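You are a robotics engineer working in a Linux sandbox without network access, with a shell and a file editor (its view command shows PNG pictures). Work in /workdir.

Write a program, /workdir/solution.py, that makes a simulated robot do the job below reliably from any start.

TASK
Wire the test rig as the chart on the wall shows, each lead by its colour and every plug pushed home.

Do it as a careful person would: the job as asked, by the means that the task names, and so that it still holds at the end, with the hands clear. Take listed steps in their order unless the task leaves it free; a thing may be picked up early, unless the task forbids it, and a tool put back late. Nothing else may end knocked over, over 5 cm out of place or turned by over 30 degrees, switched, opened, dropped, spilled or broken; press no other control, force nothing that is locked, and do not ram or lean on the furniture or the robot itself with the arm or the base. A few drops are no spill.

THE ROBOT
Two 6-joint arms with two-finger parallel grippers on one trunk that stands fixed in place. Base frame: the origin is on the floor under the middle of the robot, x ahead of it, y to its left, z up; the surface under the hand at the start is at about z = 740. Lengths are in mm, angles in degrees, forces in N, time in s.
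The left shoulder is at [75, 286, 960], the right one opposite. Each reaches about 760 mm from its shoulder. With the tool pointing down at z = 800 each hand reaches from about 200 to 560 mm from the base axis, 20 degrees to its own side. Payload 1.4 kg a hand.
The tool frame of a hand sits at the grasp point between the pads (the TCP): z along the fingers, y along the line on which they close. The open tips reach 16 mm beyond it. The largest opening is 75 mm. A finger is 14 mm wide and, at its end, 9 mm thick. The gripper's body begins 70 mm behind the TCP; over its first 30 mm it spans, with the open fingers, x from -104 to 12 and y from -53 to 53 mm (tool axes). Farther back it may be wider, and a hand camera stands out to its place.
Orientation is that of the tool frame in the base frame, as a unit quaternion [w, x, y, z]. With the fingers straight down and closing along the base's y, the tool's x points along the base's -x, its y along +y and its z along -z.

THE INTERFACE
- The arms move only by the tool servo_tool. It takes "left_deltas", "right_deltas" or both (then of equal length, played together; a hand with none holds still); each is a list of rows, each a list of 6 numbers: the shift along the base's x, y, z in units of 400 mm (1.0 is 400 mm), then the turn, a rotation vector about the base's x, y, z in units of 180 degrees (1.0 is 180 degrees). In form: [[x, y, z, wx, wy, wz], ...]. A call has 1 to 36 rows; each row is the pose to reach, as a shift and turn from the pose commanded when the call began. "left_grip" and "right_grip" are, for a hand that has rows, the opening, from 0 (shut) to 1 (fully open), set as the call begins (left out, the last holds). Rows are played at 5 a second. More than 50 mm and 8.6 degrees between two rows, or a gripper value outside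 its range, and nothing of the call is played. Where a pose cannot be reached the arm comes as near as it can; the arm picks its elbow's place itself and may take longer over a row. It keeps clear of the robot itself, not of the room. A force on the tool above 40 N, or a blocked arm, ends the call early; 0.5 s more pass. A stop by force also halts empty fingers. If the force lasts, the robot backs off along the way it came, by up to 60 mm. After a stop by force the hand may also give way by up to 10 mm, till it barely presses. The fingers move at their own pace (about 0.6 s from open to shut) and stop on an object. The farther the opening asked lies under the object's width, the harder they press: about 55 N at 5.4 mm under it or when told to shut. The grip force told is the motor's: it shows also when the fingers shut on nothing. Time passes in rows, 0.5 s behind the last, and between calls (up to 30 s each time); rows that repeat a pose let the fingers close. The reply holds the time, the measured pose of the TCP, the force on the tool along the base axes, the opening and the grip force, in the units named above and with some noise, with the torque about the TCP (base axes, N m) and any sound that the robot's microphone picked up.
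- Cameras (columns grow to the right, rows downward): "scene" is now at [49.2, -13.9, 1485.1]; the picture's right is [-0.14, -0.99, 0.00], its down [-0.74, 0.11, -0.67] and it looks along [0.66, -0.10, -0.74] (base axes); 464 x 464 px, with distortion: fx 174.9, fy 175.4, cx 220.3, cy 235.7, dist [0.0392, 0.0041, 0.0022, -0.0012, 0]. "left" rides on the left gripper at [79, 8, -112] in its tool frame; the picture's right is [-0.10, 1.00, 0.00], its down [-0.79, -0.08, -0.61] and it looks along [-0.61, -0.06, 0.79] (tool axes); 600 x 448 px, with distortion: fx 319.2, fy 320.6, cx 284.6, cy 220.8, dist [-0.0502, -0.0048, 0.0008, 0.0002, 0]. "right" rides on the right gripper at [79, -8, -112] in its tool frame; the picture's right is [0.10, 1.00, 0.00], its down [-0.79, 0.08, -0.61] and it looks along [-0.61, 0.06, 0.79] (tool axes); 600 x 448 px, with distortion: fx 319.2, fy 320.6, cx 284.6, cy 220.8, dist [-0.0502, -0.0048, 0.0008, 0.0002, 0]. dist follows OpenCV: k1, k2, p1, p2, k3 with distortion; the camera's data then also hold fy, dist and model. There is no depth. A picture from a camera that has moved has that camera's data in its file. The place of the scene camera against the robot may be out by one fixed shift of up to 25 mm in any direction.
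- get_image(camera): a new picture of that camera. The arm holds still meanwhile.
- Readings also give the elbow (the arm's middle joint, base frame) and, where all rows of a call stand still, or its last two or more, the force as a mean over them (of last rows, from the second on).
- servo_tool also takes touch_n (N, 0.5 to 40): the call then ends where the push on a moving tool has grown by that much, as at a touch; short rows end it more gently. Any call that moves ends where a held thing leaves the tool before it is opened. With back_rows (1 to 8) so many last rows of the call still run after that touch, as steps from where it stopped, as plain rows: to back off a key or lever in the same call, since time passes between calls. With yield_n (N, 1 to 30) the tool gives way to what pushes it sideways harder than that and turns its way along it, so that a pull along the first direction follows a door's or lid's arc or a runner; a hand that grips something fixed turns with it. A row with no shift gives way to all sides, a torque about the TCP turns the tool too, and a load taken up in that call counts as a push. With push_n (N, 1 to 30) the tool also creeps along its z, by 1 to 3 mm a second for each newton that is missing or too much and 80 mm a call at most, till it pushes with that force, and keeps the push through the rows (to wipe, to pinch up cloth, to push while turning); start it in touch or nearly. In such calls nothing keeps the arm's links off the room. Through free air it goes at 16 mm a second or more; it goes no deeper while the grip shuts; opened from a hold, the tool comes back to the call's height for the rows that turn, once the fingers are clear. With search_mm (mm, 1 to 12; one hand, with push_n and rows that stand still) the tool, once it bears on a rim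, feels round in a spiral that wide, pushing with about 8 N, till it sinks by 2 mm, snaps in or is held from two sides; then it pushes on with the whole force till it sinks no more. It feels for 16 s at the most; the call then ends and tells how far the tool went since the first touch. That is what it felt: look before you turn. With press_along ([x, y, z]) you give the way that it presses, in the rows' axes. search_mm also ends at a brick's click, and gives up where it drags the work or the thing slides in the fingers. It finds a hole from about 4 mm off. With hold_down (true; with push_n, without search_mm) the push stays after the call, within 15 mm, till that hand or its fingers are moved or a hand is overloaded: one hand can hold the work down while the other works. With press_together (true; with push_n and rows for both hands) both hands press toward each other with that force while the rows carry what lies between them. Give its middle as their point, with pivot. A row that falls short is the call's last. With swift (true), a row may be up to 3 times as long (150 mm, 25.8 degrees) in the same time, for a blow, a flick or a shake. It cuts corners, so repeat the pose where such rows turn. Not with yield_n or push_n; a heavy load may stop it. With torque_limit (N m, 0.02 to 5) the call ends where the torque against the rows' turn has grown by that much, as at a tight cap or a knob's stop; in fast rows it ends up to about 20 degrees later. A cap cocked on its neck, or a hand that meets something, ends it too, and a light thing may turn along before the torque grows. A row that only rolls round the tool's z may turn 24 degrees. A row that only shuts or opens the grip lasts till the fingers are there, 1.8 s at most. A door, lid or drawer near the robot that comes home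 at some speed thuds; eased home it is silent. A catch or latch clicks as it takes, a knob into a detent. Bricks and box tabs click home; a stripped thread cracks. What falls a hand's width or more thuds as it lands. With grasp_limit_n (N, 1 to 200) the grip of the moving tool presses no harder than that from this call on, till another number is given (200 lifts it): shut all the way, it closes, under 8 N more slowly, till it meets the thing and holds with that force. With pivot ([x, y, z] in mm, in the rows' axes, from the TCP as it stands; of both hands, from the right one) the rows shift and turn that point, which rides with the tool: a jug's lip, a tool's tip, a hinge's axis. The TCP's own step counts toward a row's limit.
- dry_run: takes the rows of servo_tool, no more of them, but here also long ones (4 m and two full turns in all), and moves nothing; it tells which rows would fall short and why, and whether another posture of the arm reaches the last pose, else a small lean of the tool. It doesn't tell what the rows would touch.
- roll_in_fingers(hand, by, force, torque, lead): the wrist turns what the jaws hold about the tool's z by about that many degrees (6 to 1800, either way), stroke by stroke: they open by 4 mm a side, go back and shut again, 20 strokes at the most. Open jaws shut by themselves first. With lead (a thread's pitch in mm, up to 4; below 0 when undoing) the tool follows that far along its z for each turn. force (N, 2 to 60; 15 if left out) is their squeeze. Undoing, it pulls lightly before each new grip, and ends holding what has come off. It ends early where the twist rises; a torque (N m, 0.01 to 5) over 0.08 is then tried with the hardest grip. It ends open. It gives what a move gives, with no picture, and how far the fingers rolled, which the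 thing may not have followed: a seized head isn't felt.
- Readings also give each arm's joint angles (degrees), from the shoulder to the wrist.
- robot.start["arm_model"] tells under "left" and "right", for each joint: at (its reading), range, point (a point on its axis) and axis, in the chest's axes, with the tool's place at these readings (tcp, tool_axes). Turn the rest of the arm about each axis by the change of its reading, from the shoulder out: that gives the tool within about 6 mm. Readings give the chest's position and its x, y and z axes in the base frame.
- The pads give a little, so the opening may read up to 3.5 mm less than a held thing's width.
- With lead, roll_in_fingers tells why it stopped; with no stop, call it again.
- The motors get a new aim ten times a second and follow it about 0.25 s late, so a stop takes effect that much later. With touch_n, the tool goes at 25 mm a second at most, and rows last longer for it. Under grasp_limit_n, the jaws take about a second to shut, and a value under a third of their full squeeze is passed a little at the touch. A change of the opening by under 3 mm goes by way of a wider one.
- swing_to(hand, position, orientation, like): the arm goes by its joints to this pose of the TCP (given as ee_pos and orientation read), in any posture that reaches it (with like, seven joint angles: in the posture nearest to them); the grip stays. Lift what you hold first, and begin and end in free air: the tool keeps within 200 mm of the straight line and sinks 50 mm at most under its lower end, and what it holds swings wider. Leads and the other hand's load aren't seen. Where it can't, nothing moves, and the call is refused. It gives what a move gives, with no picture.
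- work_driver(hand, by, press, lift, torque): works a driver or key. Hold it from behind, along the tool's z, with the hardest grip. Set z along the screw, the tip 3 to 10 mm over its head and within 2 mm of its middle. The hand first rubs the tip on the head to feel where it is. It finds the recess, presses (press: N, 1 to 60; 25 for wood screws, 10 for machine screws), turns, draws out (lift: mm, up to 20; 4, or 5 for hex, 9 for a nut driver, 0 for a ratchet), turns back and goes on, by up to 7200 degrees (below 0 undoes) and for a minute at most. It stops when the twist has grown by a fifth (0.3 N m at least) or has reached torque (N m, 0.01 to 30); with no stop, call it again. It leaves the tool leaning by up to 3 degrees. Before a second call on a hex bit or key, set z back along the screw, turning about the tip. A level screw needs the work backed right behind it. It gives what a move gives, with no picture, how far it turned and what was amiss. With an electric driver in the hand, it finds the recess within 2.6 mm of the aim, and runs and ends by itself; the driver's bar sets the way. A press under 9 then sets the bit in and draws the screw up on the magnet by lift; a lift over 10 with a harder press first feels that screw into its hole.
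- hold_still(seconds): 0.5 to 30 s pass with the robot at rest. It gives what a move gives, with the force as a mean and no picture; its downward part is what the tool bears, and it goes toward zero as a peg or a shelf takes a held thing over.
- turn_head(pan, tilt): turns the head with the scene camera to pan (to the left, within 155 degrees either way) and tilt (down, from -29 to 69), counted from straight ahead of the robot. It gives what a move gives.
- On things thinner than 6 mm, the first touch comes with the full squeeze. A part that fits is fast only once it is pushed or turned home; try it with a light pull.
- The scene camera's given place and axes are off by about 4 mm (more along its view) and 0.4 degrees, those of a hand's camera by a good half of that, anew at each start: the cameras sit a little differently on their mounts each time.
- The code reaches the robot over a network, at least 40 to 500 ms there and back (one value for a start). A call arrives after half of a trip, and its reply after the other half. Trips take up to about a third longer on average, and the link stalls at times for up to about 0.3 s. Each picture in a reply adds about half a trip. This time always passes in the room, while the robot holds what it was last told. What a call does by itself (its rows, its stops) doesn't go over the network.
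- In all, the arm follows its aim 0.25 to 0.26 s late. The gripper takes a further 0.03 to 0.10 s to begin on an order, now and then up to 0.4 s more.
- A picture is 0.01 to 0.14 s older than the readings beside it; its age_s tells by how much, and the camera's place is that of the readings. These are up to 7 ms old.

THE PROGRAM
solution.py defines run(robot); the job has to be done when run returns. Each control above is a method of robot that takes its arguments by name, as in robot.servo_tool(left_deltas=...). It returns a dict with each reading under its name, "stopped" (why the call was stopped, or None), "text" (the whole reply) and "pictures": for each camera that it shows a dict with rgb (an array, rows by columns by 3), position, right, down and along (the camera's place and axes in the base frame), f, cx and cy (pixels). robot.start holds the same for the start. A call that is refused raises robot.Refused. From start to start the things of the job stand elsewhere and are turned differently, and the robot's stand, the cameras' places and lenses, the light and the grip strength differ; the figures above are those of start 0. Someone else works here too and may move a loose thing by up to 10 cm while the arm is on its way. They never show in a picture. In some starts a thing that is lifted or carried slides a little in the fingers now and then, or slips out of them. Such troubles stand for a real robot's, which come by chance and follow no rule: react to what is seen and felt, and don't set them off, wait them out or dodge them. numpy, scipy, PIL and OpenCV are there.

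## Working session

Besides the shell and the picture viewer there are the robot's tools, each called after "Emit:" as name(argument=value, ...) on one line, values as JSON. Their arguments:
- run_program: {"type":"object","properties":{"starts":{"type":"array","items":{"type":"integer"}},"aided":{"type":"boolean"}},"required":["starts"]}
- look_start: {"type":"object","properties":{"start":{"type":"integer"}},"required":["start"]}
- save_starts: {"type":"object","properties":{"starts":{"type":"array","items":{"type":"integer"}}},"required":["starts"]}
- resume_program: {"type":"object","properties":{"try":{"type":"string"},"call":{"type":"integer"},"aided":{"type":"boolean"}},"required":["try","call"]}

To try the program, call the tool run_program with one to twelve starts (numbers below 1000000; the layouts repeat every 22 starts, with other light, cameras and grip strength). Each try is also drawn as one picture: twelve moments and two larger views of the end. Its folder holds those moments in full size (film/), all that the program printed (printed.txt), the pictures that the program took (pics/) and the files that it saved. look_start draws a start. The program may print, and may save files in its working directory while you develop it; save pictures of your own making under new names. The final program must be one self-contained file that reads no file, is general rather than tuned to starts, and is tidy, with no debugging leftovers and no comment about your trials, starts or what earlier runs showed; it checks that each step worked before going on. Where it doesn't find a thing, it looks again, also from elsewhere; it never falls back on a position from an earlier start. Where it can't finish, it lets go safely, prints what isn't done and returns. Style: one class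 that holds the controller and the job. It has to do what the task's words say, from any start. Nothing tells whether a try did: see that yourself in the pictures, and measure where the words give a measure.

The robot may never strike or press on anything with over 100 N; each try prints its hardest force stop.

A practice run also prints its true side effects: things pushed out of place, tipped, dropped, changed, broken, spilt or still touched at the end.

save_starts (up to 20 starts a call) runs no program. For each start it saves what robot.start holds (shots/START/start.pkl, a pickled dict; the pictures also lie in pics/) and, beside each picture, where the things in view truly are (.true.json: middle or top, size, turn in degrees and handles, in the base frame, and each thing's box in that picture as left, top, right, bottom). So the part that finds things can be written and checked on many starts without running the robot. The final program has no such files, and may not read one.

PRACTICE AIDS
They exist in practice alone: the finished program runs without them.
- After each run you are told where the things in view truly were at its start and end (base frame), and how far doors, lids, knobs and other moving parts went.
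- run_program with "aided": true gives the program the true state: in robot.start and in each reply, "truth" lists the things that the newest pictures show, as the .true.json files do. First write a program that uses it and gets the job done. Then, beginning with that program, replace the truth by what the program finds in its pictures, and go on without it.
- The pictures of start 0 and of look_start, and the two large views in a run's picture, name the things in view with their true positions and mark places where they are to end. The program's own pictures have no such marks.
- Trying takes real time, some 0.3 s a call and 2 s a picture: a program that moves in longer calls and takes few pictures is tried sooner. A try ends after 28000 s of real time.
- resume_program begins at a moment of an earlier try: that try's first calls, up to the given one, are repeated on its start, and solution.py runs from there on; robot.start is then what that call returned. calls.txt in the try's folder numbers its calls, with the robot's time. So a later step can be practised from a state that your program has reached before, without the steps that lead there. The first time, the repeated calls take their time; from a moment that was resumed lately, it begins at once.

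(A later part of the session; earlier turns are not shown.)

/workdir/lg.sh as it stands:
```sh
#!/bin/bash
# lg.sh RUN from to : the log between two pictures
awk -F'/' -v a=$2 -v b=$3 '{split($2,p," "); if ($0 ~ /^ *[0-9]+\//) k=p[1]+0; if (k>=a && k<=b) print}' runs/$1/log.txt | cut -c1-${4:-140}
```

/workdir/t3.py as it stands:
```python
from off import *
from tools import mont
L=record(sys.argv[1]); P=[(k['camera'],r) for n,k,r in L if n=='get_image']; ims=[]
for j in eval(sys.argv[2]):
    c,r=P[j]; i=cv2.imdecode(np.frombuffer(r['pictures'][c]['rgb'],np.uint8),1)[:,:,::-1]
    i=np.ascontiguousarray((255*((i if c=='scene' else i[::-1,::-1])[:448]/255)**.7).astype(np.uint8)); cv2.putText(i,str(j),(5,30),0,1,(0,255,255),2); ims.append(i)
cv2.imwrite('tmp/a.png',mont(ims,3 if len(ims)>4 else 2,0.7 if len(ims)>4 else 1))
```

Emit:
run_program(starts=[50,54,55,57,58,60,63,64,59], aided=true)

```text
start 50: the program ran to its end; ended at 641 s after 281 calls; force stops 0; side effects: none; picture: runs/031_start50/film.png
truly, at the start (base frame, mm): red lead middle [207.0, 88.0, 743.0]; red plug middle [210.0, 262.0, 746.0], turned -1.0 degrees; red plug middle [204.0, -87.0, 746.0], turned 179.0 degrees; yellow lead middle [282.0, 65.0, 743.0]; yellow plug middle [269.0, 241.0, 746.0], turned 4.0 degrees; yellow plug middle [295.0, -111.0, 746.0], turned -176.0 degrees; blue lead middle [340.0, 82.0, 743.0]; blue plug middle [325.0, 258.0, 746.0], turned 5.0 degrees; blue plug middle [355.0, -94.0, 746.0], turned -175.0 degrees; green lead middle [211.0, -357.0, 743.0]; green plug middle [196.0, -181.0, 746.0], turned 5.0 degrees; green plug middle [225.0, -533.0, 746.0], turned -175.0 degrees; white lead middle [303.0, -402.0, 743.0]; white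 plug middle [311.0, -228.0, 746.0], turned -2.0 degrees; white plug middle [296.0, -576.0, 746.0], turned 178.0 degrees; purple lead middle [380.0, -396.0, 743.0]
truly, at the end (base frame, mm): red lead middle [379.0, 95.0, 770.0]; red plug middle [444.0, 222.0, 782.0], turned -90.0 degrees; red plug middle [444.0, -30.0, 782.0], turned -91.0 degrees; yellow lead middle [291.0, 69.0, 743.0]; yellow plug middle [268.0, 243.0, 746.0], turned 7.0 degrees; yellow plug middle [295.0, -106.0, 746.0], turned 177.0 degrees; blue lead middle [341.0, 82.0, 743.0]; blue plug middle [325.0, 257.0, 746.0], turned 3.0 degrees; blue plug middle [355.0, -94.0, 746.0], turned -175.0 degrees; green lead middle [356.0, -266.0, 765.0]; green plug middle [445.0, -190.0, 782.0], turned -90.0 degrees; green plug middle [445.0, -358.0, 783.0], turned -90.0 degrees; white lead middle [332.0, -414.0, 743.0]; white plug middle [319.0, -247.0, 748.0], turned 20.0 degrees; white plug middle [296.0, -581.0, 746.0], turned 164.0 degrees; purple lead middle [380.0, -396.0, 743.0]
keep ['red', 'green']
red plug for BATTERY: the fingers did not get around the red plug
red plug for BATTERY: the fingers did not get around the red plug
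red plug for BATTERY: the fingers did not get around the red plug
left []
clock 640.5 calls 281 pics 93 real 467

start 54: the program ran to its end; ended at 324 s after 165 calls; force stops 0; side effects: none; picture: runs/031_start54/film.png
truly, at the start (base frame, mm): red lead middle [250.0, 184.0, 743.0]; red plug middle [248.0, 359.0, 746.0], turned 1.0 degrees; red plug middle [251.0, 9.0, 746.0], turned -179.0 degrees; yellow lead middle [292.0, 175.0, 743.0]; yellow plug middle [281.0, 350.0, 746.0], turned 4.0 degrees; yellow plug middle [304.0, -2.0, 746.0], turned -176.0 degrees; blue lead middle [391.0, 59.0, 743.0]; blue plug middle [364.0, 233.0, 746.0], turned 9.0 degrees; blue plug middle [418.0, -116.0, 746.0], turned -171.0 degrees; green lead middle [217.0, -279.0, 743.0]; green plug middle [245.0, -104.0, 746.0], turned -9.0 degrees; green plug middle [189.0, -453.0, 746.0], turned 171.0 degrees; white lead middle [372.0, -187.0, 744.0]; white plug middle [347.0, -14.0, 746.0], turned 12.0 degrees; white plug middle [417.0, -356.0, 746.0], turned -168.0 degrees; purple lead middle [388.0, -287.0, 743.0]
truly, at the end (base frame, mm): red lead middle [250.0, 184.0, 743.0]; red plug middle [248.0, 359.0, 746.0], turned 1.0 degrees; red plug middle [251.0, 9.0, 746.0], turned -179.0 degrees; yellow lead middle [292.0, 175.0, 743.0]; yellow plug middle [281.0, 350.0, 746.0], turned 4.0 degrees; yellow plug middle [304.0, -2.0, 746.0], turned -176.0 degrees; blue lead middle [391.0, 59.0, 743.0]; blue plug middle [364.0, 233.0, 746.0], turned 9.0 degrees; blue plug middle [418.0, -116.0, 746.0], turned -171.0 degrees; green lead middle [217.0, -279.0, 743.0]; green plug middle [245.0, -104.0, 746.0], turned -11.0 degrees; green plug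 middle [189.0, -453.0, 746.0], turned 171.0 degrees; white lead middle [365.0, -235.0, 765.0]; white plug middle [443.0, -130.0, 783.0], turned -89.0 degrees; white plug middle [444.0, -340.0, 782.0], turned -90.0 degrees; purple lead middle [378.0, -290.0, 765.0]
keep ['purple', 'white']
left []
clock 324.4 calls 165 pics 50 real 268

start 55: the program ran to its end; ended at 491 s after 222 calls; force stops 0; side effects: none; picture: runs/031_start55/film.png
truly, at the start (base frame, mm): red lead middle [215.0, 160.0, 743.0]; red plug middle [188.0, 333.0, 746.0], turned 9.0 degrees; red plug middle [243.0, -12.0, 746.0], turned -171.0 degrees; yellow lead middle [277.0, 156.0, 743.0]; yellow plug middle [277.0, 333.0, 746.0], turned 0.0 degrees; yellow plug middle [277.0, -20.0, 746.0], turned 180.0 degrees; blue lead middle [398.0, 122.0, 743.0]; blue plug middle [394.0, 298.0, 746.0], turned 1.0 degrees; blue plug middle [401.0, -55.0, 746.0], turned -179.0 degrees; green lead middle [213.0, -274.0, 743.0]; green plug middle [188.0, -99.0, 746.0], turned 8.0 degrees; green plug middle [237.0, -448.0, 746.0], turned -172.0 degrees; white lead middle [274.0, -263.0, 743.0]; white plug middle [265.0, -89.0, 746.0], turned 3.0 degrees; white plug middle [284.0, -437.0, 746.0], turned -177.0 degrees; purple lead middle [351.0, -270.0, 743.0]
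truly, at the end (base frame, mm): red lead middle [385.0, 199.0, 771.0]; red plug middle [444.0, 322.0, 782.0], turned -89.0 degrees; red plug middle [443.0, 70.0, 783.0], turned -90.0 degrees; yellow lead middle [278.0, 157.0, 743.0]; yellow plug middle [277.0, 333.0, 746.0], turned 0.0 degrees; yellow plug middle [277.0, -20.0, 746.0], turned 180.0 degrees; blue lead middle [397.0, 122.0, 743.0]; blue plug middle [394.0, 298.0, 746.0], turned 1.0 degrees; blue plug middle [401.0, -55.0, 746.0], turned -179.0 degrees; green lead middle [360.0, -177.0, 764.0]; green plug middle [445.0, -90.0, 782.0], turned -88.0 degrees; green plug middle [445.0, -258.0, 782.0], turned -89.0 degrees; white lead middle [271.0, -264.0, 743.0]; white plug middle [264.0, -90.0, 746.0], turned -8.0 degrees; white plug middle [286.0, -438.0, 746.0], turned 177.0 degrees; purple lead middle [358.0, -269.0, 743.0]
keep ['red', 'green']
green plug for D: the green lead is not where it was seen
While pushing: the arm was stopped: stopped in row 16 (right hand): the arm was blocked (hand on something outside); the commanded pose is now the measured one
left []
clock 490.5 calls 222 pics 67 real 403

start 57: the program ran to its end; ended at 576 s after 296 calls; force stops 0; side effects: none; picture: runs/031_start57/film.png
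truly, at the start (base frame, mm): red lead middle [217.0, 39.0, 743.0]; red plug middle [224.0, 214.0, 746.0], turned -2.0 degrees; red plug middle [210.0, -136.0, 746.0], turned 178.0 degrees; yellow lead middle [287.0, 107.0, 743.0]; yellow plug middle [275.0, 283.0, 746.0], turned 4.0 degrees; yellow plug middle [299.0, -69.0, 746.0], turned -176.0 degrees; blue lead middle [394.0, 117.0, 743.0]; blue plug middle [391.0, 293.0, 746.0], turned 1.0 degrees; blue plug middle [396.0, -59.0, 746.0], turned -179.0 degrees; green lead middle [233.0, -334.0, 743.0]; green plug middle [256.0, -159.0, 746.0], turned -8.0 degrees; green plug middle [210.0, -509.0, 746.0], turned 172.0 degrees; white lead middle [283.0, -335.0, 743.0]; white plug middle [313.0, -163.0, 746.0], turned -10.0 degrees; white plug middle [253.0, -507.0, 746.0], turned 170.0 degrees; purple lead middle [372.0, -332.0, 743.0]
truly, at the end (base frame, mm): red lead middle [378.0, 145.0, 772.0]; red plug middle [444.0, 272.0, 782.0], turned -91.0 degrees; red plug middle [443.0, 20.0, 783.0], turned -105.0 degrees; yellow lead middle [326.0, 116.0, 743.0]; yellow plug middle [275.0, 282.0, 746.0], turned 17.0 degrees; yellow plug middle [364.0, -54.0, 747.0], turned -159.0 degrees; blue lead middle [400.0, 119.0, 743.0]; blue plug middle [391.0, 293.0, 746.0], turned 1.0 degrees; blue plug middle [437.0, -51.0, 746.0], turned -161.0 degrees; green lead middle [358.0, -222.0, 766.0]; green plug middle [445.0, -140.0, 782.0], turned -90.0 degrees; green plug middle [445.0, -308.0, 783.0], turned -90.0 degrees; white lead middle [307.0, -334.0, 743.0]; white plug middle [313.0, -163.0, 746.0], turned -10.0 degrees; white plug middle [301.0, -505.0, 746.0], turned 168.0 degrees; purple lead middle [344.0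, -329.0, 743.0]
keep ['red', 'green']
red plug for POWER: the fingers did not shut on the red plug alone
green plug for SERVO: the green plug does not sit right in the fingers
green plug for SERVO: the green plug does not sit right in the fingers
left []
clock 576.3 calls 296 pics 92 real 505

start 58: the program ran to its end; ended at 619 s after 247 calls; force stops 0; side effects: none; picture: runs/031_start58/film.png
truly, at the start (base frame, mm): red lead middle [199.0, 175.0, 743.0]; red plug middle [211.0, 349.0, 746.0], turned -4.0 degrees; red plug middle [186.0, 1.0, 746.0], turned 176.0 degrees; yellow lead middle [360.0, 115.0, 744.0]; yellow plug middle [312.0, 285.0, 746.0], turned 16.0 degrees; yellow plug middle [408.0, -55.0, 746.0], turned -164.0 degrees; blue lead middle [371.0, 163.0, 743.0]; blue plug middle [387.0, 339.0, 746.0], turned -5.0 degrees; blue plug middle [354.0, -11.0, 746.0], turned 177.0 degrees; green lead middle [240.0, -270.0, 743.0]; green plug middle [228.0, -93.0, 746.0], turned 4.0 degrees; green plug middle [252.0, -445.0, 746.0], turned -176.0 degrees; white lead middle [306.0, -232.0, 743.0]; white plug middle [304.0, -57.0, 746.0], turned 1.0 degrees; white plug middle [309.0, -406.0, 746.0], turned -179.0 degrees; purple lead middle [351.0, -294.0, 743.0]
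truly, at the end (base frame, mm): red lead middle [377.0, 197.0, 771.0]; red plug middle [444.0, 322.0, 782.0], turned -89.0 degrees; red plug middle [444.0, 70.0, 782.0], turned -91.0 degrees; yellow lead middle [379.0, 115.0, 768.0]; yellow plug middle [445.0, 240.0, 783.0], turned -91.0 degrees; yellow plug middle [445.0, -9.0, 782.0], turned -91.0 degrees; blue lead middle [371.0, 164.0, 743.0]; blue plug middle [387.0, 339.0, 746.0], turned -5.0 degrees; blue plug middle [354.0, -11.0, 746.0], turned 177.0 degrees; green lead middle [359.0, -174.0, 763.0]; green plug middle [445.0, -90.0, 783.0], turned -90.0 degrees; green plug middle [446.0, -258.0, 782.0], turned -90.0 degrees; white lead middle [306.0, -232.0, 743.0]; white plug middle [304.0, -57.0, 746.0], turned 1.0 degrees; white plug middle [309.0, -406.0, 746.0], turned -179.0 degrees; purple lead middle [351.0, -294.0, 743.0]
keep ['red', 'yellow', 'green']
red plug for POWER: the red lead is not where it was seen
red plug for POWER: the red lead is not where it was seen
left []
clock 618.9 calls 247 pics 77 real 431

start 60: the program ran to its end; ended at 565 s after 259 calls; force stops 0; side effects: none; picture: runs/031_start60/film.png
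truly, at the start (base frame, mm): red lead middle [207.0, 85.0, 743.0]; red plug middle [219.0, 259.0, 746.0], turned -4.0 degrees; red plug middle [194.0, -90.0, 746.0], turned 176.0 degrees; yellow lead middle [290.0, 142.0, 743.0]; yellow plug middle [313.0, 316.0, 746.0], turned -7.0 degrees; yellow plug middle [267.0, -34.0, 746.0], turned 173.0 degrees; blue lead middle [399.0, 124.0, 743.0]; blue plug middle [410.0, 300.0, 746.0], turned -4.0 degrees; blue plug middle [387.0, -52.0, 746.0], turned 176.0 degrees; green lead middle [230.0, -343.0, 743.0]; green plug middle [243.0, -167.0, 746.0], turned -4.0 degrees; white lead middle [365.0, -236.0, 744.0]; white plug middle [317.0, -69.0, 746.0], turned 16.0 degrees; white plug middle [415.0, -403.0, 747.0], turned -163.0 degrees; purple lead middle [382.0, -319.0, 743.0]; purple plug middle [382.0, -144.0, 746.0], turned 1.0 degrees
truly, at the end (base frame, mm): red lead middle [379.0, 145.0, 768.0]; red plug middle [444.0, 272.0, 782.0], turned -90.0 degrees; red plug middle [444.0, 20.0, 782.0], turned -90.0 degrees; yellow lead middle [301.0, 141.0, 743.0]; yellow plug middle [313.0, 316.0, 746.0], turned -8.0 degrees; yellow plug middle [275.0, -31.0, 746.0], turned 159.0 degrees; blue lead middle [399.0, 124.0, 743.0]; blue plug middle [410.0, 300.0, 746.0], turned -4.0 degrees; blue plug middle [387.0, -52.0, 746.0], turned 176.0 degrees; green lead middle [359.0, -224.0, 762.0]; green plug middle [445.0, -140.0, 783.0], turned -89.0 degrees; green plug middle [445.0, -308.0, 781.0], turned -90.0 degrees; white lead middle [367.0, -287.0, 762.0]; white plug middle [443.0, -180.0, 783.0], turned -90.0 degrees; white plug middle [443.0, -390.0, 781.0], turned -90.0 degrees; purple lead middle [381.0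, -317.0, 743.0]
keep ['red', 'green', 'white']
left []
clock 565.3 calls 259 pics 77 real 458

start 63: the program ran to its end; ended at 698 s after 348 calls; force stops 0; side effects: none; picture: runs/031_start63/film.png
truly, at the start (base frame, mm): red lead middle [227.0, 189.0, 743.0]; red plug middle [244.0, 363.0, 746.0], turned -6.0 degrees; red plug middle [210.0, 15.0, 746.0], turned 174.0 degrees; yellow lead middle [355.0, 115.0, 747.0]; yellow plug middle [310.0, 287.0, 746.0], turned 15.0 degrees; yellow plug middle [399.0, -55.0, 746.0], turned -165.0 degrees; blue lead middle [369.0, 192.0, 743.0]; blue plug middle [356.0, 368.0, 746.0], turned 4.0 degrees; blue plug middle [381.0, 16.0, 746.0], turned -176.0 degrees; green lead middle [218.0, -258.0, 743.0]; green plug middle [247.0, -84.0, 746.0], turned -10.0 degrees; green plug middle [189.0, -432.0, 746.0], turned 170.0 degrees; white lead middle [304.0, -178.0, 743.0]; white plug middle [327.0, -5.0, 746.0], turned -7.0 degrees; white plug middle [281.0, -351.0, 746.0], turned 173.0 degrees; purple lead middle [355.0, -251.0, 743.0]
truly, at the end (base frame, mm): red lead middle [378.0, 196.0, 769.0]; red plug middle [444.0, 322.0, 782.0], turned -89.0 degrees; red plug middle [444.0, 70.0, 782.0], turned -90.0 degrees; yellow lead middle [355.0, 115.0, 747.0]; yellow plug middle [310.0, 287.0, 746.0], turned 15.0 degrees; yellow plug middle [399.0, -55.0, 746.0], turned -165.0 degrees; blue lead middle [369.0, 192.0, 743.0]; blue plug middle [356.0, 368.0, 746.0], turned 4.0 degrees; blue plug middle [381.0, 16.0, 746.0], turned -176.0 degrees; green lead middle [271.0, -136.0, 759.0]; green plug middle [445.0, -91.0, 783.0], turned -88.0 degrees; white lead middle [394.0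, -196.0, 751.0]; white plug middle [383.0, -64.0, 748.0], turned 2.0 degrees; white plug middle [288.0, -313.0, 746.0], turned 138.0 degrees; purple lead middle [381.0, -297.0, 765.0]; purple plug middle [446.0, -170.0, 782.0], turned -90.0 degrees
keep ['red', 'green', 'purple']
red plug for POWER: the fingers did not get around the red plug
red plug for POWER: the fingers did not get around the red plug
green plug for SERVO: the arm was stopped: stopped in row 14 (right hand): the held thing left the tool; the commanded pose is now the measured one
green plug for SERVO: the green lead is not where it was seen
green plug for SERVO: the green lead is not where it was seen
green plug for SERVO: the green lead is not where it was seen
left [('green', ('SERVO', -208.5, 'square'))]
clock 697.6 calls 348 pics 123 real 529

start 64: the program ran to its end; ended at 662 s after 323 calls; force stops 0; side effects: none; picture: runs/031_start64/film.png
truly, at the start (base frame, mm): red lead middle [241.0, 193.0, 743.0]; red plug middle [252.0, 367.0, 746.0], turned -4.0 degrees; red plug middle [230.0, 19.0, 746.0], turned 176.0 degrees; yellow lead middle [194.0, 86.0, 743.0]; yellow plug middle [204.0, 262.0, 746.0], turned -3.0 degrees; yellow plug middle [184.0, -91.0, 746.0], turned 177.0 degrees; blue lead middle [324.0, 154.0, 743.0]; blue plug middle [345.0, 329.0, 746.0], turned -7.0 degrees; blue plug middle [302.0, -22.0, 746.0], turned 173.0 degrees; green lead middle [240.0, -247.0, 743.0]; green plug middle [254.0, -71.0, 746.0], turned -5.0 degrees; green plug middle [226.0, -422.0, 746.0], turned 175.0 degrees; white lead middle [333.0, -187.0, 743.0]; white plug middle [345.0, -13.0, 746.0], turned -4.0 degrees; white plug middle [321.0, -361.0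, 746.0], turned 176.0 degrees; purple lead middle [407.0, -185.0, 743.0]
truly, at the end (base frame, mm): red lead middle [379.0, 196.0, 769.0]; red plug middle [443.0, 322.0, 782.0], turned -90.0 degrees; red plug middle [444.0, 70.0, 782.0], turned -90.0 degrees; yellow lead middle [377.0, 115.0, 770.0]; yellow plug middle [445.0, 240.0, 782.0], turned -90.0 degrees; yellow plug middle [445.0, -9.0, 782.0], turned -92.0 degrees; blue lead middle [324.0, 154.0, 743.0]; blue plug middle [345.0, 329.0, 746.0], turned -7.0 degrees; blue plug middle [302.0, -22.0, 746.0], turned 173.0 degrees; green lead middle [391.0, -205.0, 768.0]; green plug middle [445.0, -90.0, 782.0], turned -89.0 degrees; green plug middle [445.0, -258.0, 782.0], turned -89.0 degrees; white lead middle [325.0, -196.0, 743.0]; white plug middle [344.0, -20.0, 746.0], turned -8.0 degrees; white plug middle [316.0, -372.0, 746.0], turned 180.0 degrees; purple lead middle [381.0, -290.0, 766.0]
keep ['red', 'yellow', 'green', 'purple']
yellow plug for B: a pose is out of reach
left []
clock 661.5 calls 323 pics 93 real 521

start 59: the program ran to its end; ended at 329 s after 171 calls; force stops 0; side effects: none; picture: runs/031_start59/film.png
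truly, at the start (base frame, mm): red lead middle [265.0, 150.0, 743.0]; red plug middle [292.0, 322.0, 746.0], turned -9.0 degrees; red plug middle [238.0, -23.0, 746.0], turned 171.0 degrees; yellow lead middle [346.0, 197.0, 743.0]; yellow plug middle [355.0, 373.0, 746.0], turned -3.0 degrees; yellow plug middle [337.0, 21.0, 746.0], turned 177.0 degrees; blue lead middle [436.0, 82.0, 743.0]; blue plug middle [409.0, 256.0, 746.0], turned 9.0 degrees; blue plug middle [463.0, -93.0, 746.0], turned -171.0 degrees; green lead middle [328.0, -185.0, 746.0]; green plug middle [394.0, -21.0, 746.0], turned -21.0 degrees; green plug middle [268.0, -351.0, 746.0], turned 159.0 degrees; white lead middle [345.0, -269.0, 743.0]; white plug middle [366.0, -96.0, 746.0], turned -7.0 degrees; white plug middle [324.0, -442.0, 746.0], turned 173.0 degrees; purple lead middle [431.0, -269.0, 743.0]
truly, at the end (base frame, mm): red lead middle [429.0, 195.0, 766.0]; red plug middle [493.0, 322.0, 781.0], turned -90.0 degrees; red plug middle [494.0, 70.0, 782.0], turned -90.0 degrees; yellow lead middle [347.0, 197.0, 743.0]; yellow plug middle [355.0, 373.0, 746.0], turned -3.0 degrees; yellow plug middle [337.0, 21.0, 746.0], turned 177.0 degrees; blue lead middle [436.0, 82.0, 743.0]; blue plug middle [409.0, 256.0, 746.0], turned 9.0 degrees; blue plug middle [463.0, -93.0, 746.0], turned -171.0 degrees; green lead middle [331.0, -189.0, 746.0]; green plug middle [393.0, -26.0, 746.0], turned -15.0 degrees; green plug middle [268.0, -351.0, 746.0], turned 159.0 degrees; white lead middle [416.0, -237.0, 765.0]; white plug middle [493.0, -130.0, 783.0], turned -89.0 degrees; white plug middle [494.0, -340.0, 782.0], turned -90.0 degrees; purple lead middle [431.0, -269.0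, 743.0]
keep ['red', 'white']
left []
clock 328.8 calls 171 pics 52 real 287
```

```bash
cd /workdir; cat > v.sh <<'E'
#!/bin/bash
# v.sh RUN from to : short log without the insertion's details
./lg.sh $1 $2 $3 ${4:-170} | grep -v -E " push | rig |trimmed|before|inspect|chart| base | gap " | sed 's/np.float64//g; s/np.str_//g' | tr -d "'"
E
chmod +x v.sh; ./v.sh 031_start50 13 50; echo; ./v.sh 031_start63 19 62 | grep -v " at "; 
```

```text
## keep [red, green]
  31/ 13 ===== red POWER clock 64.0 real 49
  33/ 14 seen red [-253 64] [([-253 63], -94, [1.04 0.00])]
  35/ 15 tug red [-253 63] (right, [-249 239], -50, -12, [1 25 12 132 30 35 133 70 4])
  40/ 16   lead 36 [4.2 3.6 0.0] [2.1 4.2 7.6] width 1.6
  41/ 16   drawn 1.5
  46/ 17 seen red [-120 133] [([-181 154], -132, [0.98 0.06])]
  48/ 18 tug red [-181 154] (left, [-145 210], 50, 10, [14 21 12 -21 25 35 1 59 4])
  52/ 19   lead 43 [0.6 -0.5 0.0] [-2.1 1.5 6.2] width 1.7
  53/ 19   drawn 1.6
  57/ 20 seen red [-180 213] [([-250 410], 148, [1.03 0.00]), ([-193 217], -145, [0.99 0.01])]
  57/ 20 taking red left [4 -45 9] 
  59/ 21   hover ([-200.5 211.4 -36.8], -145, [1.01 0.87])
  61/ 22   at [-201.2 210.6 -35.0] -145 0.82 miss [-0.9 -2.8 11.0]
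  63/ 23   at [-201.6 210.5 -34.8] -145 0.8 miss [-0.5 -3.6 2.1]
  64/ 23   width 10.6 58.8
  71/ 25   held 0.87 49 [-0.2 1.9 0.9]
  87/ 27   width 10.8 59.5
  89/ 27   heard snap
  94/ 28 ===== red BATTERY clock 227.4 real 175
  96/ 29 seen red [-239 395] [([-237 361], 111, [1.01 0.00])]
  98/ 30 taking red left [18 2 -167] (to, [-90 402], 70, False)
 100/ 31   hover ([-236.3 359.4 -37.2], 112, [0.99 0.56])
 102/ 32   at [-236.3 359.5 -37.8] 112 0.79 miss [3.5 0.6 13.6]
 104/ 33   at [-236.2 359.7 -38.0] 113 0.85 miss [3.4 -0.1 5.6]
 106/ 34   at [-236.3 359.2 -37.7] 113 0.73 miss [-2.0 0.7 9.0]
 108/ 35   at [-236.1 359.5 -37.4] 113 0.75 miss [-3.6 -0.3 4.0]
 110/ 36   at [-236.8 359.6 -37.4] 113 0.78 miss [-0.1 0.3 5.5]
 112/ 37   at [-236.1 360.1 -37.4] 114 0.7 miss [-0.6 -0.1 3.9]
## red plug for BATTERY: the fingers did not get around the red plug
 113/ 37 ===== red BATTERY clock 258.7 real 197
 115/ 38 seen red [-237 361] [([-236 361], 112, [1.03 0.00])]
 117/ 39 taking red left [18 2 -167] (to, [-90 402], 70, False)
 119/ 40   hover ([-236.0 359.8 -37.7], 113, [1.05 0.71])
 121/ 41   at [-235.9 359.3 -37.0] 113 0.77 miss [2.0 1.5 12.0]
 123/ 42   at [-236.1 359.5 -37.4] 113 0.78 miss [1.7 0.7 4.6]
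 125/ 43   at [-236.2 359.4 -37.3] 113 0.73 miss [0.8 -0.6 8.5]
 127/ 44   at [-235.7 359.4 -37.1] 113 0.75 miss [-1.7 -1.8 3.8]
 129/ 45   at [-236.2 359.1 -37.6] 113 0.77 miss [0.4 1.3 7.1]
 131/ 46   at [-235.5 359.9 -37.7] 113 0.72 miss [0.3 1.5 4.6]
## red plug for BATTERY: the fingers did not get around the red plug
 132/ 46 ===== green D clock 289.6 real 218
 135/ 47 seen green [-261 -32] [([-260 -32], 95, [1.09 0.00])]
 137/ 48 tug green [-260 -32] (right, [-256 -80], -50, -12, [2 -25 12 77 -30 35 80 -70 4])
 141/ 49   lead 38 [-0.6 -0.5 0.0] [-1.8 -0.5 3.7] width 1.1
 142/ 49   drawn 1.1
 146/ 50 seen green [-180 -102] [([-193 -97], 113, [1.16 0.00])]

## red plug for POWER: the fingers did not get around the red plug
  50/ 22 ===== red POWER clock 84.5 real 65
  52/ 23 seen red [-247 65] [([-247 66], -96, [1.05 0.00]), ([-213 418], 83, [0.98 0.00])]
  54/ 24 taking red left [-4 12 35] (to, [-120 120], -40, True)
  56/ 25   hover ([-246.8 63.3 -36.7], -96, [1.19 0.95])
## red plug for POWER: the fingers did not get around the red plug
  69/ 31 ===== red BATTERY clock 113.1 real 85
  71/ 32 seen red [-213 418] [([-213 414], 83, [1.03 0.00])]
  71/ 32 taking red left [0 -45 0] 
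  73/ 33   hover ([-214.2 415.7 -37.0], 84, [1.02 0.75])
  78/ 35   width 11.1 49.7
  84/ 37   held 0.79 42 [-0.0 -0.3 -6.0]
  89/ 37   heard snap
  94/ 38 ===== purple SPEAKER clock 168.4 real 128
  97/ 39 seen purple [-49 -370] [([-50 -369], -73, [1.14 0.00])]
  97/ 39 taking purple right [0 -45 0] 
  99/ 40   hover ([-50.2 -370.2 -36.8], -74, [1.01 0.74])
 104/ 42   width 11.1 49.9
 110/ 44   held 0.88 52 [0.2 -0.3 0.5]
 116/ 44   heard snap
 121/ 45 ===== purple SOUND clock 226.5 real 174
 123/ 46 seen purple [-146 -49] [([-162 -92], 87, [1.08 0.02])]
 123/ 46 taking purple right [0 -45 0] 
 125/ 47   hover ([-163.4 -88.4 -36.5], 89, [1.02 0.74])
 130/ 49   width 11.6 49.9
 136/ 51   held 0.75 44 [0.3 1.0 1.4]
 142/ 51   heard snap
 147/ 52 ===== green SERVO clock 283.4 real 235
 149/ 53 seen green [-268 -382] [([-268 -381], -96, [1.07 0.01]), ([-208 -31], 76, [0.99 0.00])]
 151/ 54 tug green [-268 -381] (right, [-260 -281], 40, -12, [2 25 12 55 30 35 58 70 4])
 155/ 55   lead 40 [-0.7 0.9 0.0] [-0.5 2.0 5.4] width 1.8
 156/ 55   drawn 1.8
 160/ 56 seen green [-210 -312] [([-246 -305], -118, [1.06 0.00]), ([-201 9], 122, [0.72 0.00])]
 162/ 57 taking green right [-19 0 179] (to, [-120 -148], -40, False)
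 164/ 58   hover ([-246.6 -301.5 -37.1], -122, [1.03 0.72])
 173/ 62   width 16.0 50.4
```

```bash
cd /workdir && for r in 55 58 64 57; do echo "#### $r"; ./v.sh 031_start$r 13 200 | grep -E "=====|##|tug|lead|drawn|taking|held|width" ; done
```

```text
#### 55
## keep [red, green]
  31/ 13 ===== red BATTERY clock 61.6 real 51
  35/ 15 tug red [-269 385] (left, [-261 337], -50, -12, [4 -25 12 52 -30 35 59 -69 4])
  39/ 16   lead 36 [-1.4 -1.2 0.0] [-2.5 0.1 3.7] width 1.1
  40/ 16   drawn 1.0
  46/ 18 taking red left [-3 -15 -24] (to, [-120 372], 40, True)
  53/ 21   width 11.1 50.9
  61/ 23   width 11.3 50.9
  66/ 25   held 0.67 46 [-0.1 0.1 0.9]
  75/ 26 ===== red POWER clock 156.8 real 132
  79/ 28 tug red [-199 108] (left, [-163 224], 30, 10, [7 24 12 67 29 35 79 67 4])
  83/ 29   lead 38 [1.4 -2.5 0.0] [-0.9 0.4 4.2] width 1.6
  84/ 29   drawn 1.6
  88/ 30 taking red left [3 -40 10] 
  95/ 33   width 11.6 50.4
 102/ 35   held 0.92 46 [-0.0 0.7 0.9]
 113/ 36 ===== green D clock 241.4 real 205
 118/ 38 tug green [-267 -50] (right, [-263 -98], -40, -12, [2 -25 12 144 -30 35 147 -70 4])
## green plug for D: the green lead is not where it was seen
 121/ 39 ===== green D clock 260.4 real 216
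 125/ 41 tug green [-269 -50] (right, [-257 -106], -50, -12, [5 -24 12 140 -29 35 149 -68 4])
 129/ 42   lead 37 [1.4 1.2 0.0] [-2.1 0.8 5.7] width 1.5
 130/ 42   drawn 1.5
 136/ 44 tug green [-131 -120] (right, [-99 -172], -50, 10, [13 -21 12 -100 -26 35 -79 -60 4])
 140/ 45   lead 36 [-0.4 -0.3 0.0] [-1.2 -0.9 4.5] width 2.0
 141/ 45   drawn 1.5
 147/ 47 taking green right [-2 -15 -12] (to, [-90 -40], 40, True)
 154/ 50   width 15.8 51.3
 164/ 53   width 15.7 51.4
 169/ 55   held 0.74 63 [0.2 -0.6 4.5]
 183/ 57 ===== green SERVO clock 395.4 real 333
 185/ 58 taking green right [3 -40 10] 
 192/ 61   width 15.8 50.5
 197/ 63   held 0.81 66 [0.2 2.0 0.1]
## While pushing: the arm was stopped: stopped in row 16 (right hand): the arm was blocked (hand on something outside); the commanded pose is now the measured one
 214/ 65   width 15.4 50.6
## left []
## clock 490.5 calls 222 pics 67 real 403
#### 58
## keep [red, yellow, green]
  31/ 13 ===== yellow B clock 70.1 real 50
  33/ 14 taking yellow left [0 -45 0] 
  40/ 17   width 15.6 51.3
  46/ 19   held 0.95 77 [0.2 -0.3 0.7]
  59/ 20 ===== yellow JOYSTICK clock 136.7 real 99
  61/ 21 taking yellow left [-3 -40 -10] 
  68/ 24   width 15.8 51.2
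  73/ 26   held 0.95 71 [-0.1 0.6 1.2]
  82/ 27 ===== red POWER clock 198.1 real 143
  86/ 29 tug red [-271 51] (left, [-267 163], 40, -12, [1 25 12 59 30 35 61 70 4])
## red plug for POWER: the red lead is not where it was seen
  89/ 30 ===== red POWER clock 215.1 real 152
  93/ 32 tug red [-271 52] (left, [-267 160], 40, -12, [1 25 12 60 30 35 61 70 4])
## red plug for POWER: the red lead is not where it was seen
  96/ 33 ===== red BATTERY clock 229.7 real 161
 100/ 35 taking red left [3 12 -24] (to, [-120 372], 40, True)
 107/ 38   width 11.3 50.6
 115/ 40   width 10.6 51.1
 120/ 42   held 0.84 59 [-0.2 -0.6 0.9]
 131/ 43 ===== green SERVO clock 312.6 real 223
 134/ 44 taking green right [0 -45 0] 
 141/ 47   width 15.7 50.6
 147/ 49   held 0.92 73 [0.3 -0.3 -3.3]
 159/ 50 ===== green D clock 383.6 real 271
 163/ 52 taking green right [0 0 -12] (to, [-90 -10], 60, True)
 170/ 55   width 15.8 50.5
 179/ 58   width 16.2 51.3
 184/ 60   held 0.91 78 [-0.3 -0.2 1.5]
 196/ 61 ===== red POWER clock 470.4 real 336
 208/ 66 taking red right [-18 2 167] (to, [-150 120], -40, False)
 216/ 69   width 11.4 50.7
 223/ 70 taking red left [0 -45 0] 
 230/ 73   width 10.3 50.6
 236/ 75   held 0.86 48 [-0.1 0.2 0.4]
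## left []
## clock 618.9 calls 247 pics 77 real 431
#### 64
## keep [red, yellow, green, purple]
  31/ 13 ===== red BATTERY clock 53.9 real 44
  33/ 14 taking red left [0 -45 0] 
  40/ 17   width 10.6 60.2
  46/ 19   held 0.85 42 [-0.0 -1.1 -4.9]
  55/ 20 ===== red POWER clock 105.5 real 87
  57/ 21 taking red left [0 -45 0] 
  64/ 24   width 10.7 60.4
  70/ 26   held 0.85 43 [-0.3 0.2 -0.2]
  84/ 28   width 10.6 60.2
  92/ 29 ===== yellow B clock 186.5 real 148
  96/ 31 tug yellow [-272 -39] (right, [-264 77], 40, -12, [2 25 12 60 30 35 62 70 4])
 101/ 32   lead 38 [2.0 -2.4 0.0] [-2.0 2.2 6.7] width 1.3
 102/ 32   drawn 1.5
## yellow plug for B: a pose is out of reach
 104/ 32 ===== yellow B clock 215.6 real 167
 109/ 34 taking yellow right [-18 2 167] (to, [-90 100], -40, False)
 117/ 37   width 15.9 60.1
 125/ 38 taking yellow left [0 -45 0] 
 132/ 41   width 15.9 59.9
 138/ 43   held 0.82 67 [0.2 -0.2 1.7]
 149/ 44 ===== yellow JOYSTICK clock 315.6 real 241
 153/ 46 taking yellow left [-19 0 179] (to, [-150 290], 40, False)
 160/ 49   width 16.0 59.9
 167/ 50 taking yellow left [-4 -45 -9] 
 174/ 53   width 15.5 59.8
 180/ 55   held 0.71 57 [-0.1 0.0 0.2]
 190/ 56 ===== green SERVO clock 399.3 real 304
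 193/ 57 taking green right [-4 -45 -9] 
 204/ 62   width 15.4 60.2
 210/ 64   held 0.8 60 [-0.2 -0.2 0.1]
 224/ 65 ===== green D clock 465.3 real 353
 226/ 66 taking green right [0 -45 0] 
 233/ 69   width 15.6 60.0
 239/ 71   held 0.91 70 [-0.1 -0.1 -0.2]
 248/ 72 ===== purple SOUND clock 513.7 real 390
 252/ 74 tug purple [-46 38] (right, [-58 -86], -80, 10, [-2 -25 12 -100 -30 35 -104 -70 4])
 256/ 75   lead 40 [-1.9 -0.3 0.0] [-0.9 -1.2 3.6] width 1.9
 257/ 75   drawn 1.9
 261/ 76 taking purple right [0 -45 0] 
 268/ 79   width 10.8 59.8
 274/ 81   held 0.84 47 [0.1 2.1 3.3]
 284/ 82 ===== purple SPEAKER clock 585.2 real 454
 288/ 84 tug purple [-31 -363] (right, [-55 -315], -30, 30, [-11 22 12 -41 27 35 -59 63 4])
 292/ 85   lead 36 [-0.9 -1.6 0.0] [-1.5 -1.8 3.7] width 1.7
 293/ 85   drawn 1.7
 297/ 86 taking purple right [0 -45 0] 
 304/ 89   width 10.6 60.1
 310/ 91   held 0.87 49 [-0.3 0.6 0.1]
## left []
## clock 661.5 calls 323 pics 93 real 521
#### 57
## keep [red, green]
  31/ 13 ===== red POWER clock 54.4 real 45
  35/ 15 tug red [-246 -35] (left, [-246 21], -60, -12, [0 25 12 66 30 35 66 70 4])
  39/ 16   lead 34 [-2.2 -1.3 0.0] [-4.7 0.7 7.4] width 2.1
  40/ 16   drawn 1.7
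  46/ 18 tug red [-168 15] (left, [-188 87], -40, -12, [-7 24 12 59 29 35 48 67 4])
  50/ 19   lead 38 [-0.6 -0.7 0.0] [-1.8 -1.5 6.5] width 1.8
  51/ 19   drawn 1.6
  55/ 20 taking red left [0 -45 0] 
  66/ 25   width 1.7 50.9
## red plug for POWER: the fingers did not shut on the red plug alone
  68/ 25 ===== red BATTERY clock 121.0 real 111
  72/ 27 taking red left [-19 0 179] (to, [-120 372], 70, False)
  79/ 30   width 11.2 51.2
  86/ 31 taking red left [0 -45 0] 
  93/ 34   width 11.3 51.1
  99/ 36   held 0.86 46 [-0.2 -0.1 -4.2]
 113/ 38   width 11.7 50.9
 120/ 39 ===== red POWER clock 232.6 real 201
 122/ 40 taking red left [0 -45 0] 
 137/ 47   width 10.4 50.9
 143/ 49   held 0.88 54 [0.5 1.5 1.7]
 156/ 50 ===== green SERVO clock 295.5 real 266
 161/ 52 tug green [-246 -409] (right, [-246 -345], -60, -12, [0 25 12 96 30 35 96 70 4])
 165/ 53   lead 39 [-1.0 -0.6 0.0] [-1.0 0.8 6.0] width 2.2
 166/ 53   drawn 1.2
 170/ 54 taking green right [0 -45 0] 
 177/ 57   width 15.6 50.8
 183/ 59   held 0.74 70 [-0.2 0.6 -18.9]
## green plug for SERVO: the green plug does not sit right in the fingers
 189/ 59 ===== green SERVO clock 363.7 real 324
 193/ 61 tug green [-91 -208] (right, [-139 -212], 0, 10, [-25 -2 12 41 -2 35 1 -6 4])
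 197/ 62   lead 47 [0.0 0.5 0.0] [-0.2 0.1 4.1] width 1.4
 198/ 62   drawn 1.3
 204/ 64 tug green [-86 -215] (right, [-134 -215], 0, 10, [-25 0 12 36 0 35 -4 0 4])
 208/ 65   lead 42 [0.0 1.7 0.0] [-0.2 -0.1 4.2] width 1.5
 209/ 65   drawn 1.5
 213/ 66 taking green right [0 -45 0] 
 220/ 69   width 16.0 51.2
 226/ 71   held 0.67 70 [-0.7 -3.7 -19.2]
## green plug for SERVO: the green plug does not sit right in the fingers
 232/ 71 ===== green D clock 441.8 real 391
 234/ 72 taking green right [4 -45 9] 
 241/ 75   width 15.8 51.3
 246/ 77   held 0.86 68 [0.0 0.0 1.1]
 256/ 78 ===== green SERVO clock 489.5 real 431
 266/ 83 taking green right [2 -15 12] (to, [-120 -208], -40, True)
 273/ 86   width 15.5 51.6
 281/ 88   width 15.7 51.5
 286/ 90   held 0.77 70 [-0.5 0.4 1.2]
## left []
## clock 576.3 calls 296 pics 92 real 505
```

```bash
cd /workdir && ./v.sh 031_start63 56 125 | grep -v -E "seen (green|red) [^(]*\[\]" | cut -c1-150 | awk '!/seen/ || c++<8' | head -50; python t3.py 031_start63 "[56,58,62,63,72,73]"; cp tmp/a.png tmp/b.png; python t3.py 031_start58 "[29,30,33]"; cp tmp/a.png tmp/c.png; python t3.py 031_start57 "[19,20,25,54,59,66]"
```

```text
 160/ 56 seen green [-210 -312] [([-246 -305], -118, [1.06 0.00]), ([-201 9], 122, [0.72 0.00])]
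 162/ 57 taking green right [-19 0 179] (to, [-120 -148], -40, False)
 164/ 58   hover ([-246.6 -301.5 -37.1], -122, [1.03 0.72])
 166/ 59   at [-246.8 -302.0 -37.9] -122 0.75 miss [2.0 -2.3 13.9]
 168/ 60   at [-246.6 -302.0 -38.2] -122 0.8 miss [0.2 -0.1 3.5]
 170/ 61   at [-247.1 -302.0 -38.0] -121 0.8 miss [-0.8 1.4 9.6]
 172/ 62   at [-246.7 -302.6 -38.1] -121 0.77 miss [-1.4 0.6 3.1]
 173/ 62   width 16.0 50.4
 180/ 63 seen green [-120 -148] [([-119 -165], -92, [1.14 0.00]), ([-229 60], -156, [1.10 0.00])]
 182/ 64 taking green right [0 0 0] (to, [-120 -118], -40, True)
 184/ 65   hover ([-120.3 -164.9 -36.2], -91, [1.15 0.97])
 186/ 66   at [-120.3 -164.8 -35.6] -91 0.94 miss [-1.2 -0.0 12.3]
 188/ 67   at [-119.8 -165.5 -35.2] -90 0.86 miss [-0.6 -0.2 -0.7]
 189/ 67   width 15.9 50.2
 194/ 68   hover ([-109.5 -121.5 -35.5], -66, [0.94 0.74])
## green plug for SERVO: the arm was stopped: stopped in row 14 (right hand): the held thing left the tool; the commanded pose is now the measured one
 197/ 68 ===== green SERVO clock 381.4 real 314
 199/ 69 seen green [-119 -118] [([-254 87], 94, [1.07 0.00]), ([-69 -61], 8, [0.69 0.00])]
 201/ 70 seen green [-100 -110] [([-253 85], 95, [1.09 0.00]), ([-44 -49], 7, [0.72 0.02])]
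 203/ 71 seen green [-247 -110] [([-256 84], 72, [1.14 0.00]), ([-44 -49], 7, [0.72 0.02])]
 205/ 72 seen green [-100 -330] [([-256 84], 72, [1.14 0.00]), ([-263 -172], 93, [1.08 0.00])]
 207/ 73 tug green [-263 -172] (right, [-251 -92], 0, -12, [4 25 12 47 30 35 53 69 4])
 208/ 73   heard thud
## green plug for SERVO: the green lead is not where it was seen
 210/ 74 ===== green D clock 404.4 real 339
 212/ 75 seen green [-256 84] [([-216 -126], 103, [0.88 0.00])]
 218/ 78 taking green right [0 -45 0] 
 220/ 79   hover ([-219.3 -117.8 -33.3], 105, [1.01 0.70])
 222/ 80   at [-219.7 -117.6 -33.6] 105 0.89 miss [0.2 2.9 14.0]
 224/ 81   at [-219.5 -117.9 -33.4] 105 0.9 miss [0.1 1.0 -0.4]
 225/ 81   width 15.5 49.4
 232/ 83   held 0.91 74 [-0.1 0.2 2.5]
 238/ 83   heard snap
 243/ 84 ===== red POWER clock 470.1 real 390
 255/ 89 taking red left [3 -30 12] (to, [-120 120], -40, True)
 257/ 90   hover ([-231.2 120.1 -38.1], -114, [1.06 0.85])
 259/ 91   at [-231.2 119.7 -35.7] -114 0.76 miss [0.6 0.2 11.3]
 261/ 92   at [-230.7 119.5 -35.3] -114 0.8 miss [0.8 -0.7 2.1]
 262/ 92   width 11.1 50.4
 267/ 93   hover ([-120.1 119.8 -35.3], -57, [0.97 0.69])
 269/ 94   at [-121.9 119.0 -34.9] -58 0.83 miss [2.0 -0.1 0.4]
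 270/ 94   width 11.3 50.3
 275/ 96   held 0.94 58 [0.5 0.0 0.4]
 280/ 96   heard snap
 285/ 97 ===== green SERVO clock 569.6 real 459
 317/110 tug green [-265 -168] (right, [-261 -108], 0, -12, [2 25 12 52 30 35 55 70 4])
 320/111 ===== green SERVO clock 647.6 real 501
 344/121 tug green [-265 -168] (right, [-261 -108], 0, -12, [2 25 12 52 30 35 55 70 4])
## left [(green, (SERVO, -208.5, square))]
## clock 697.6 calls 348 pics 123 real 529
```

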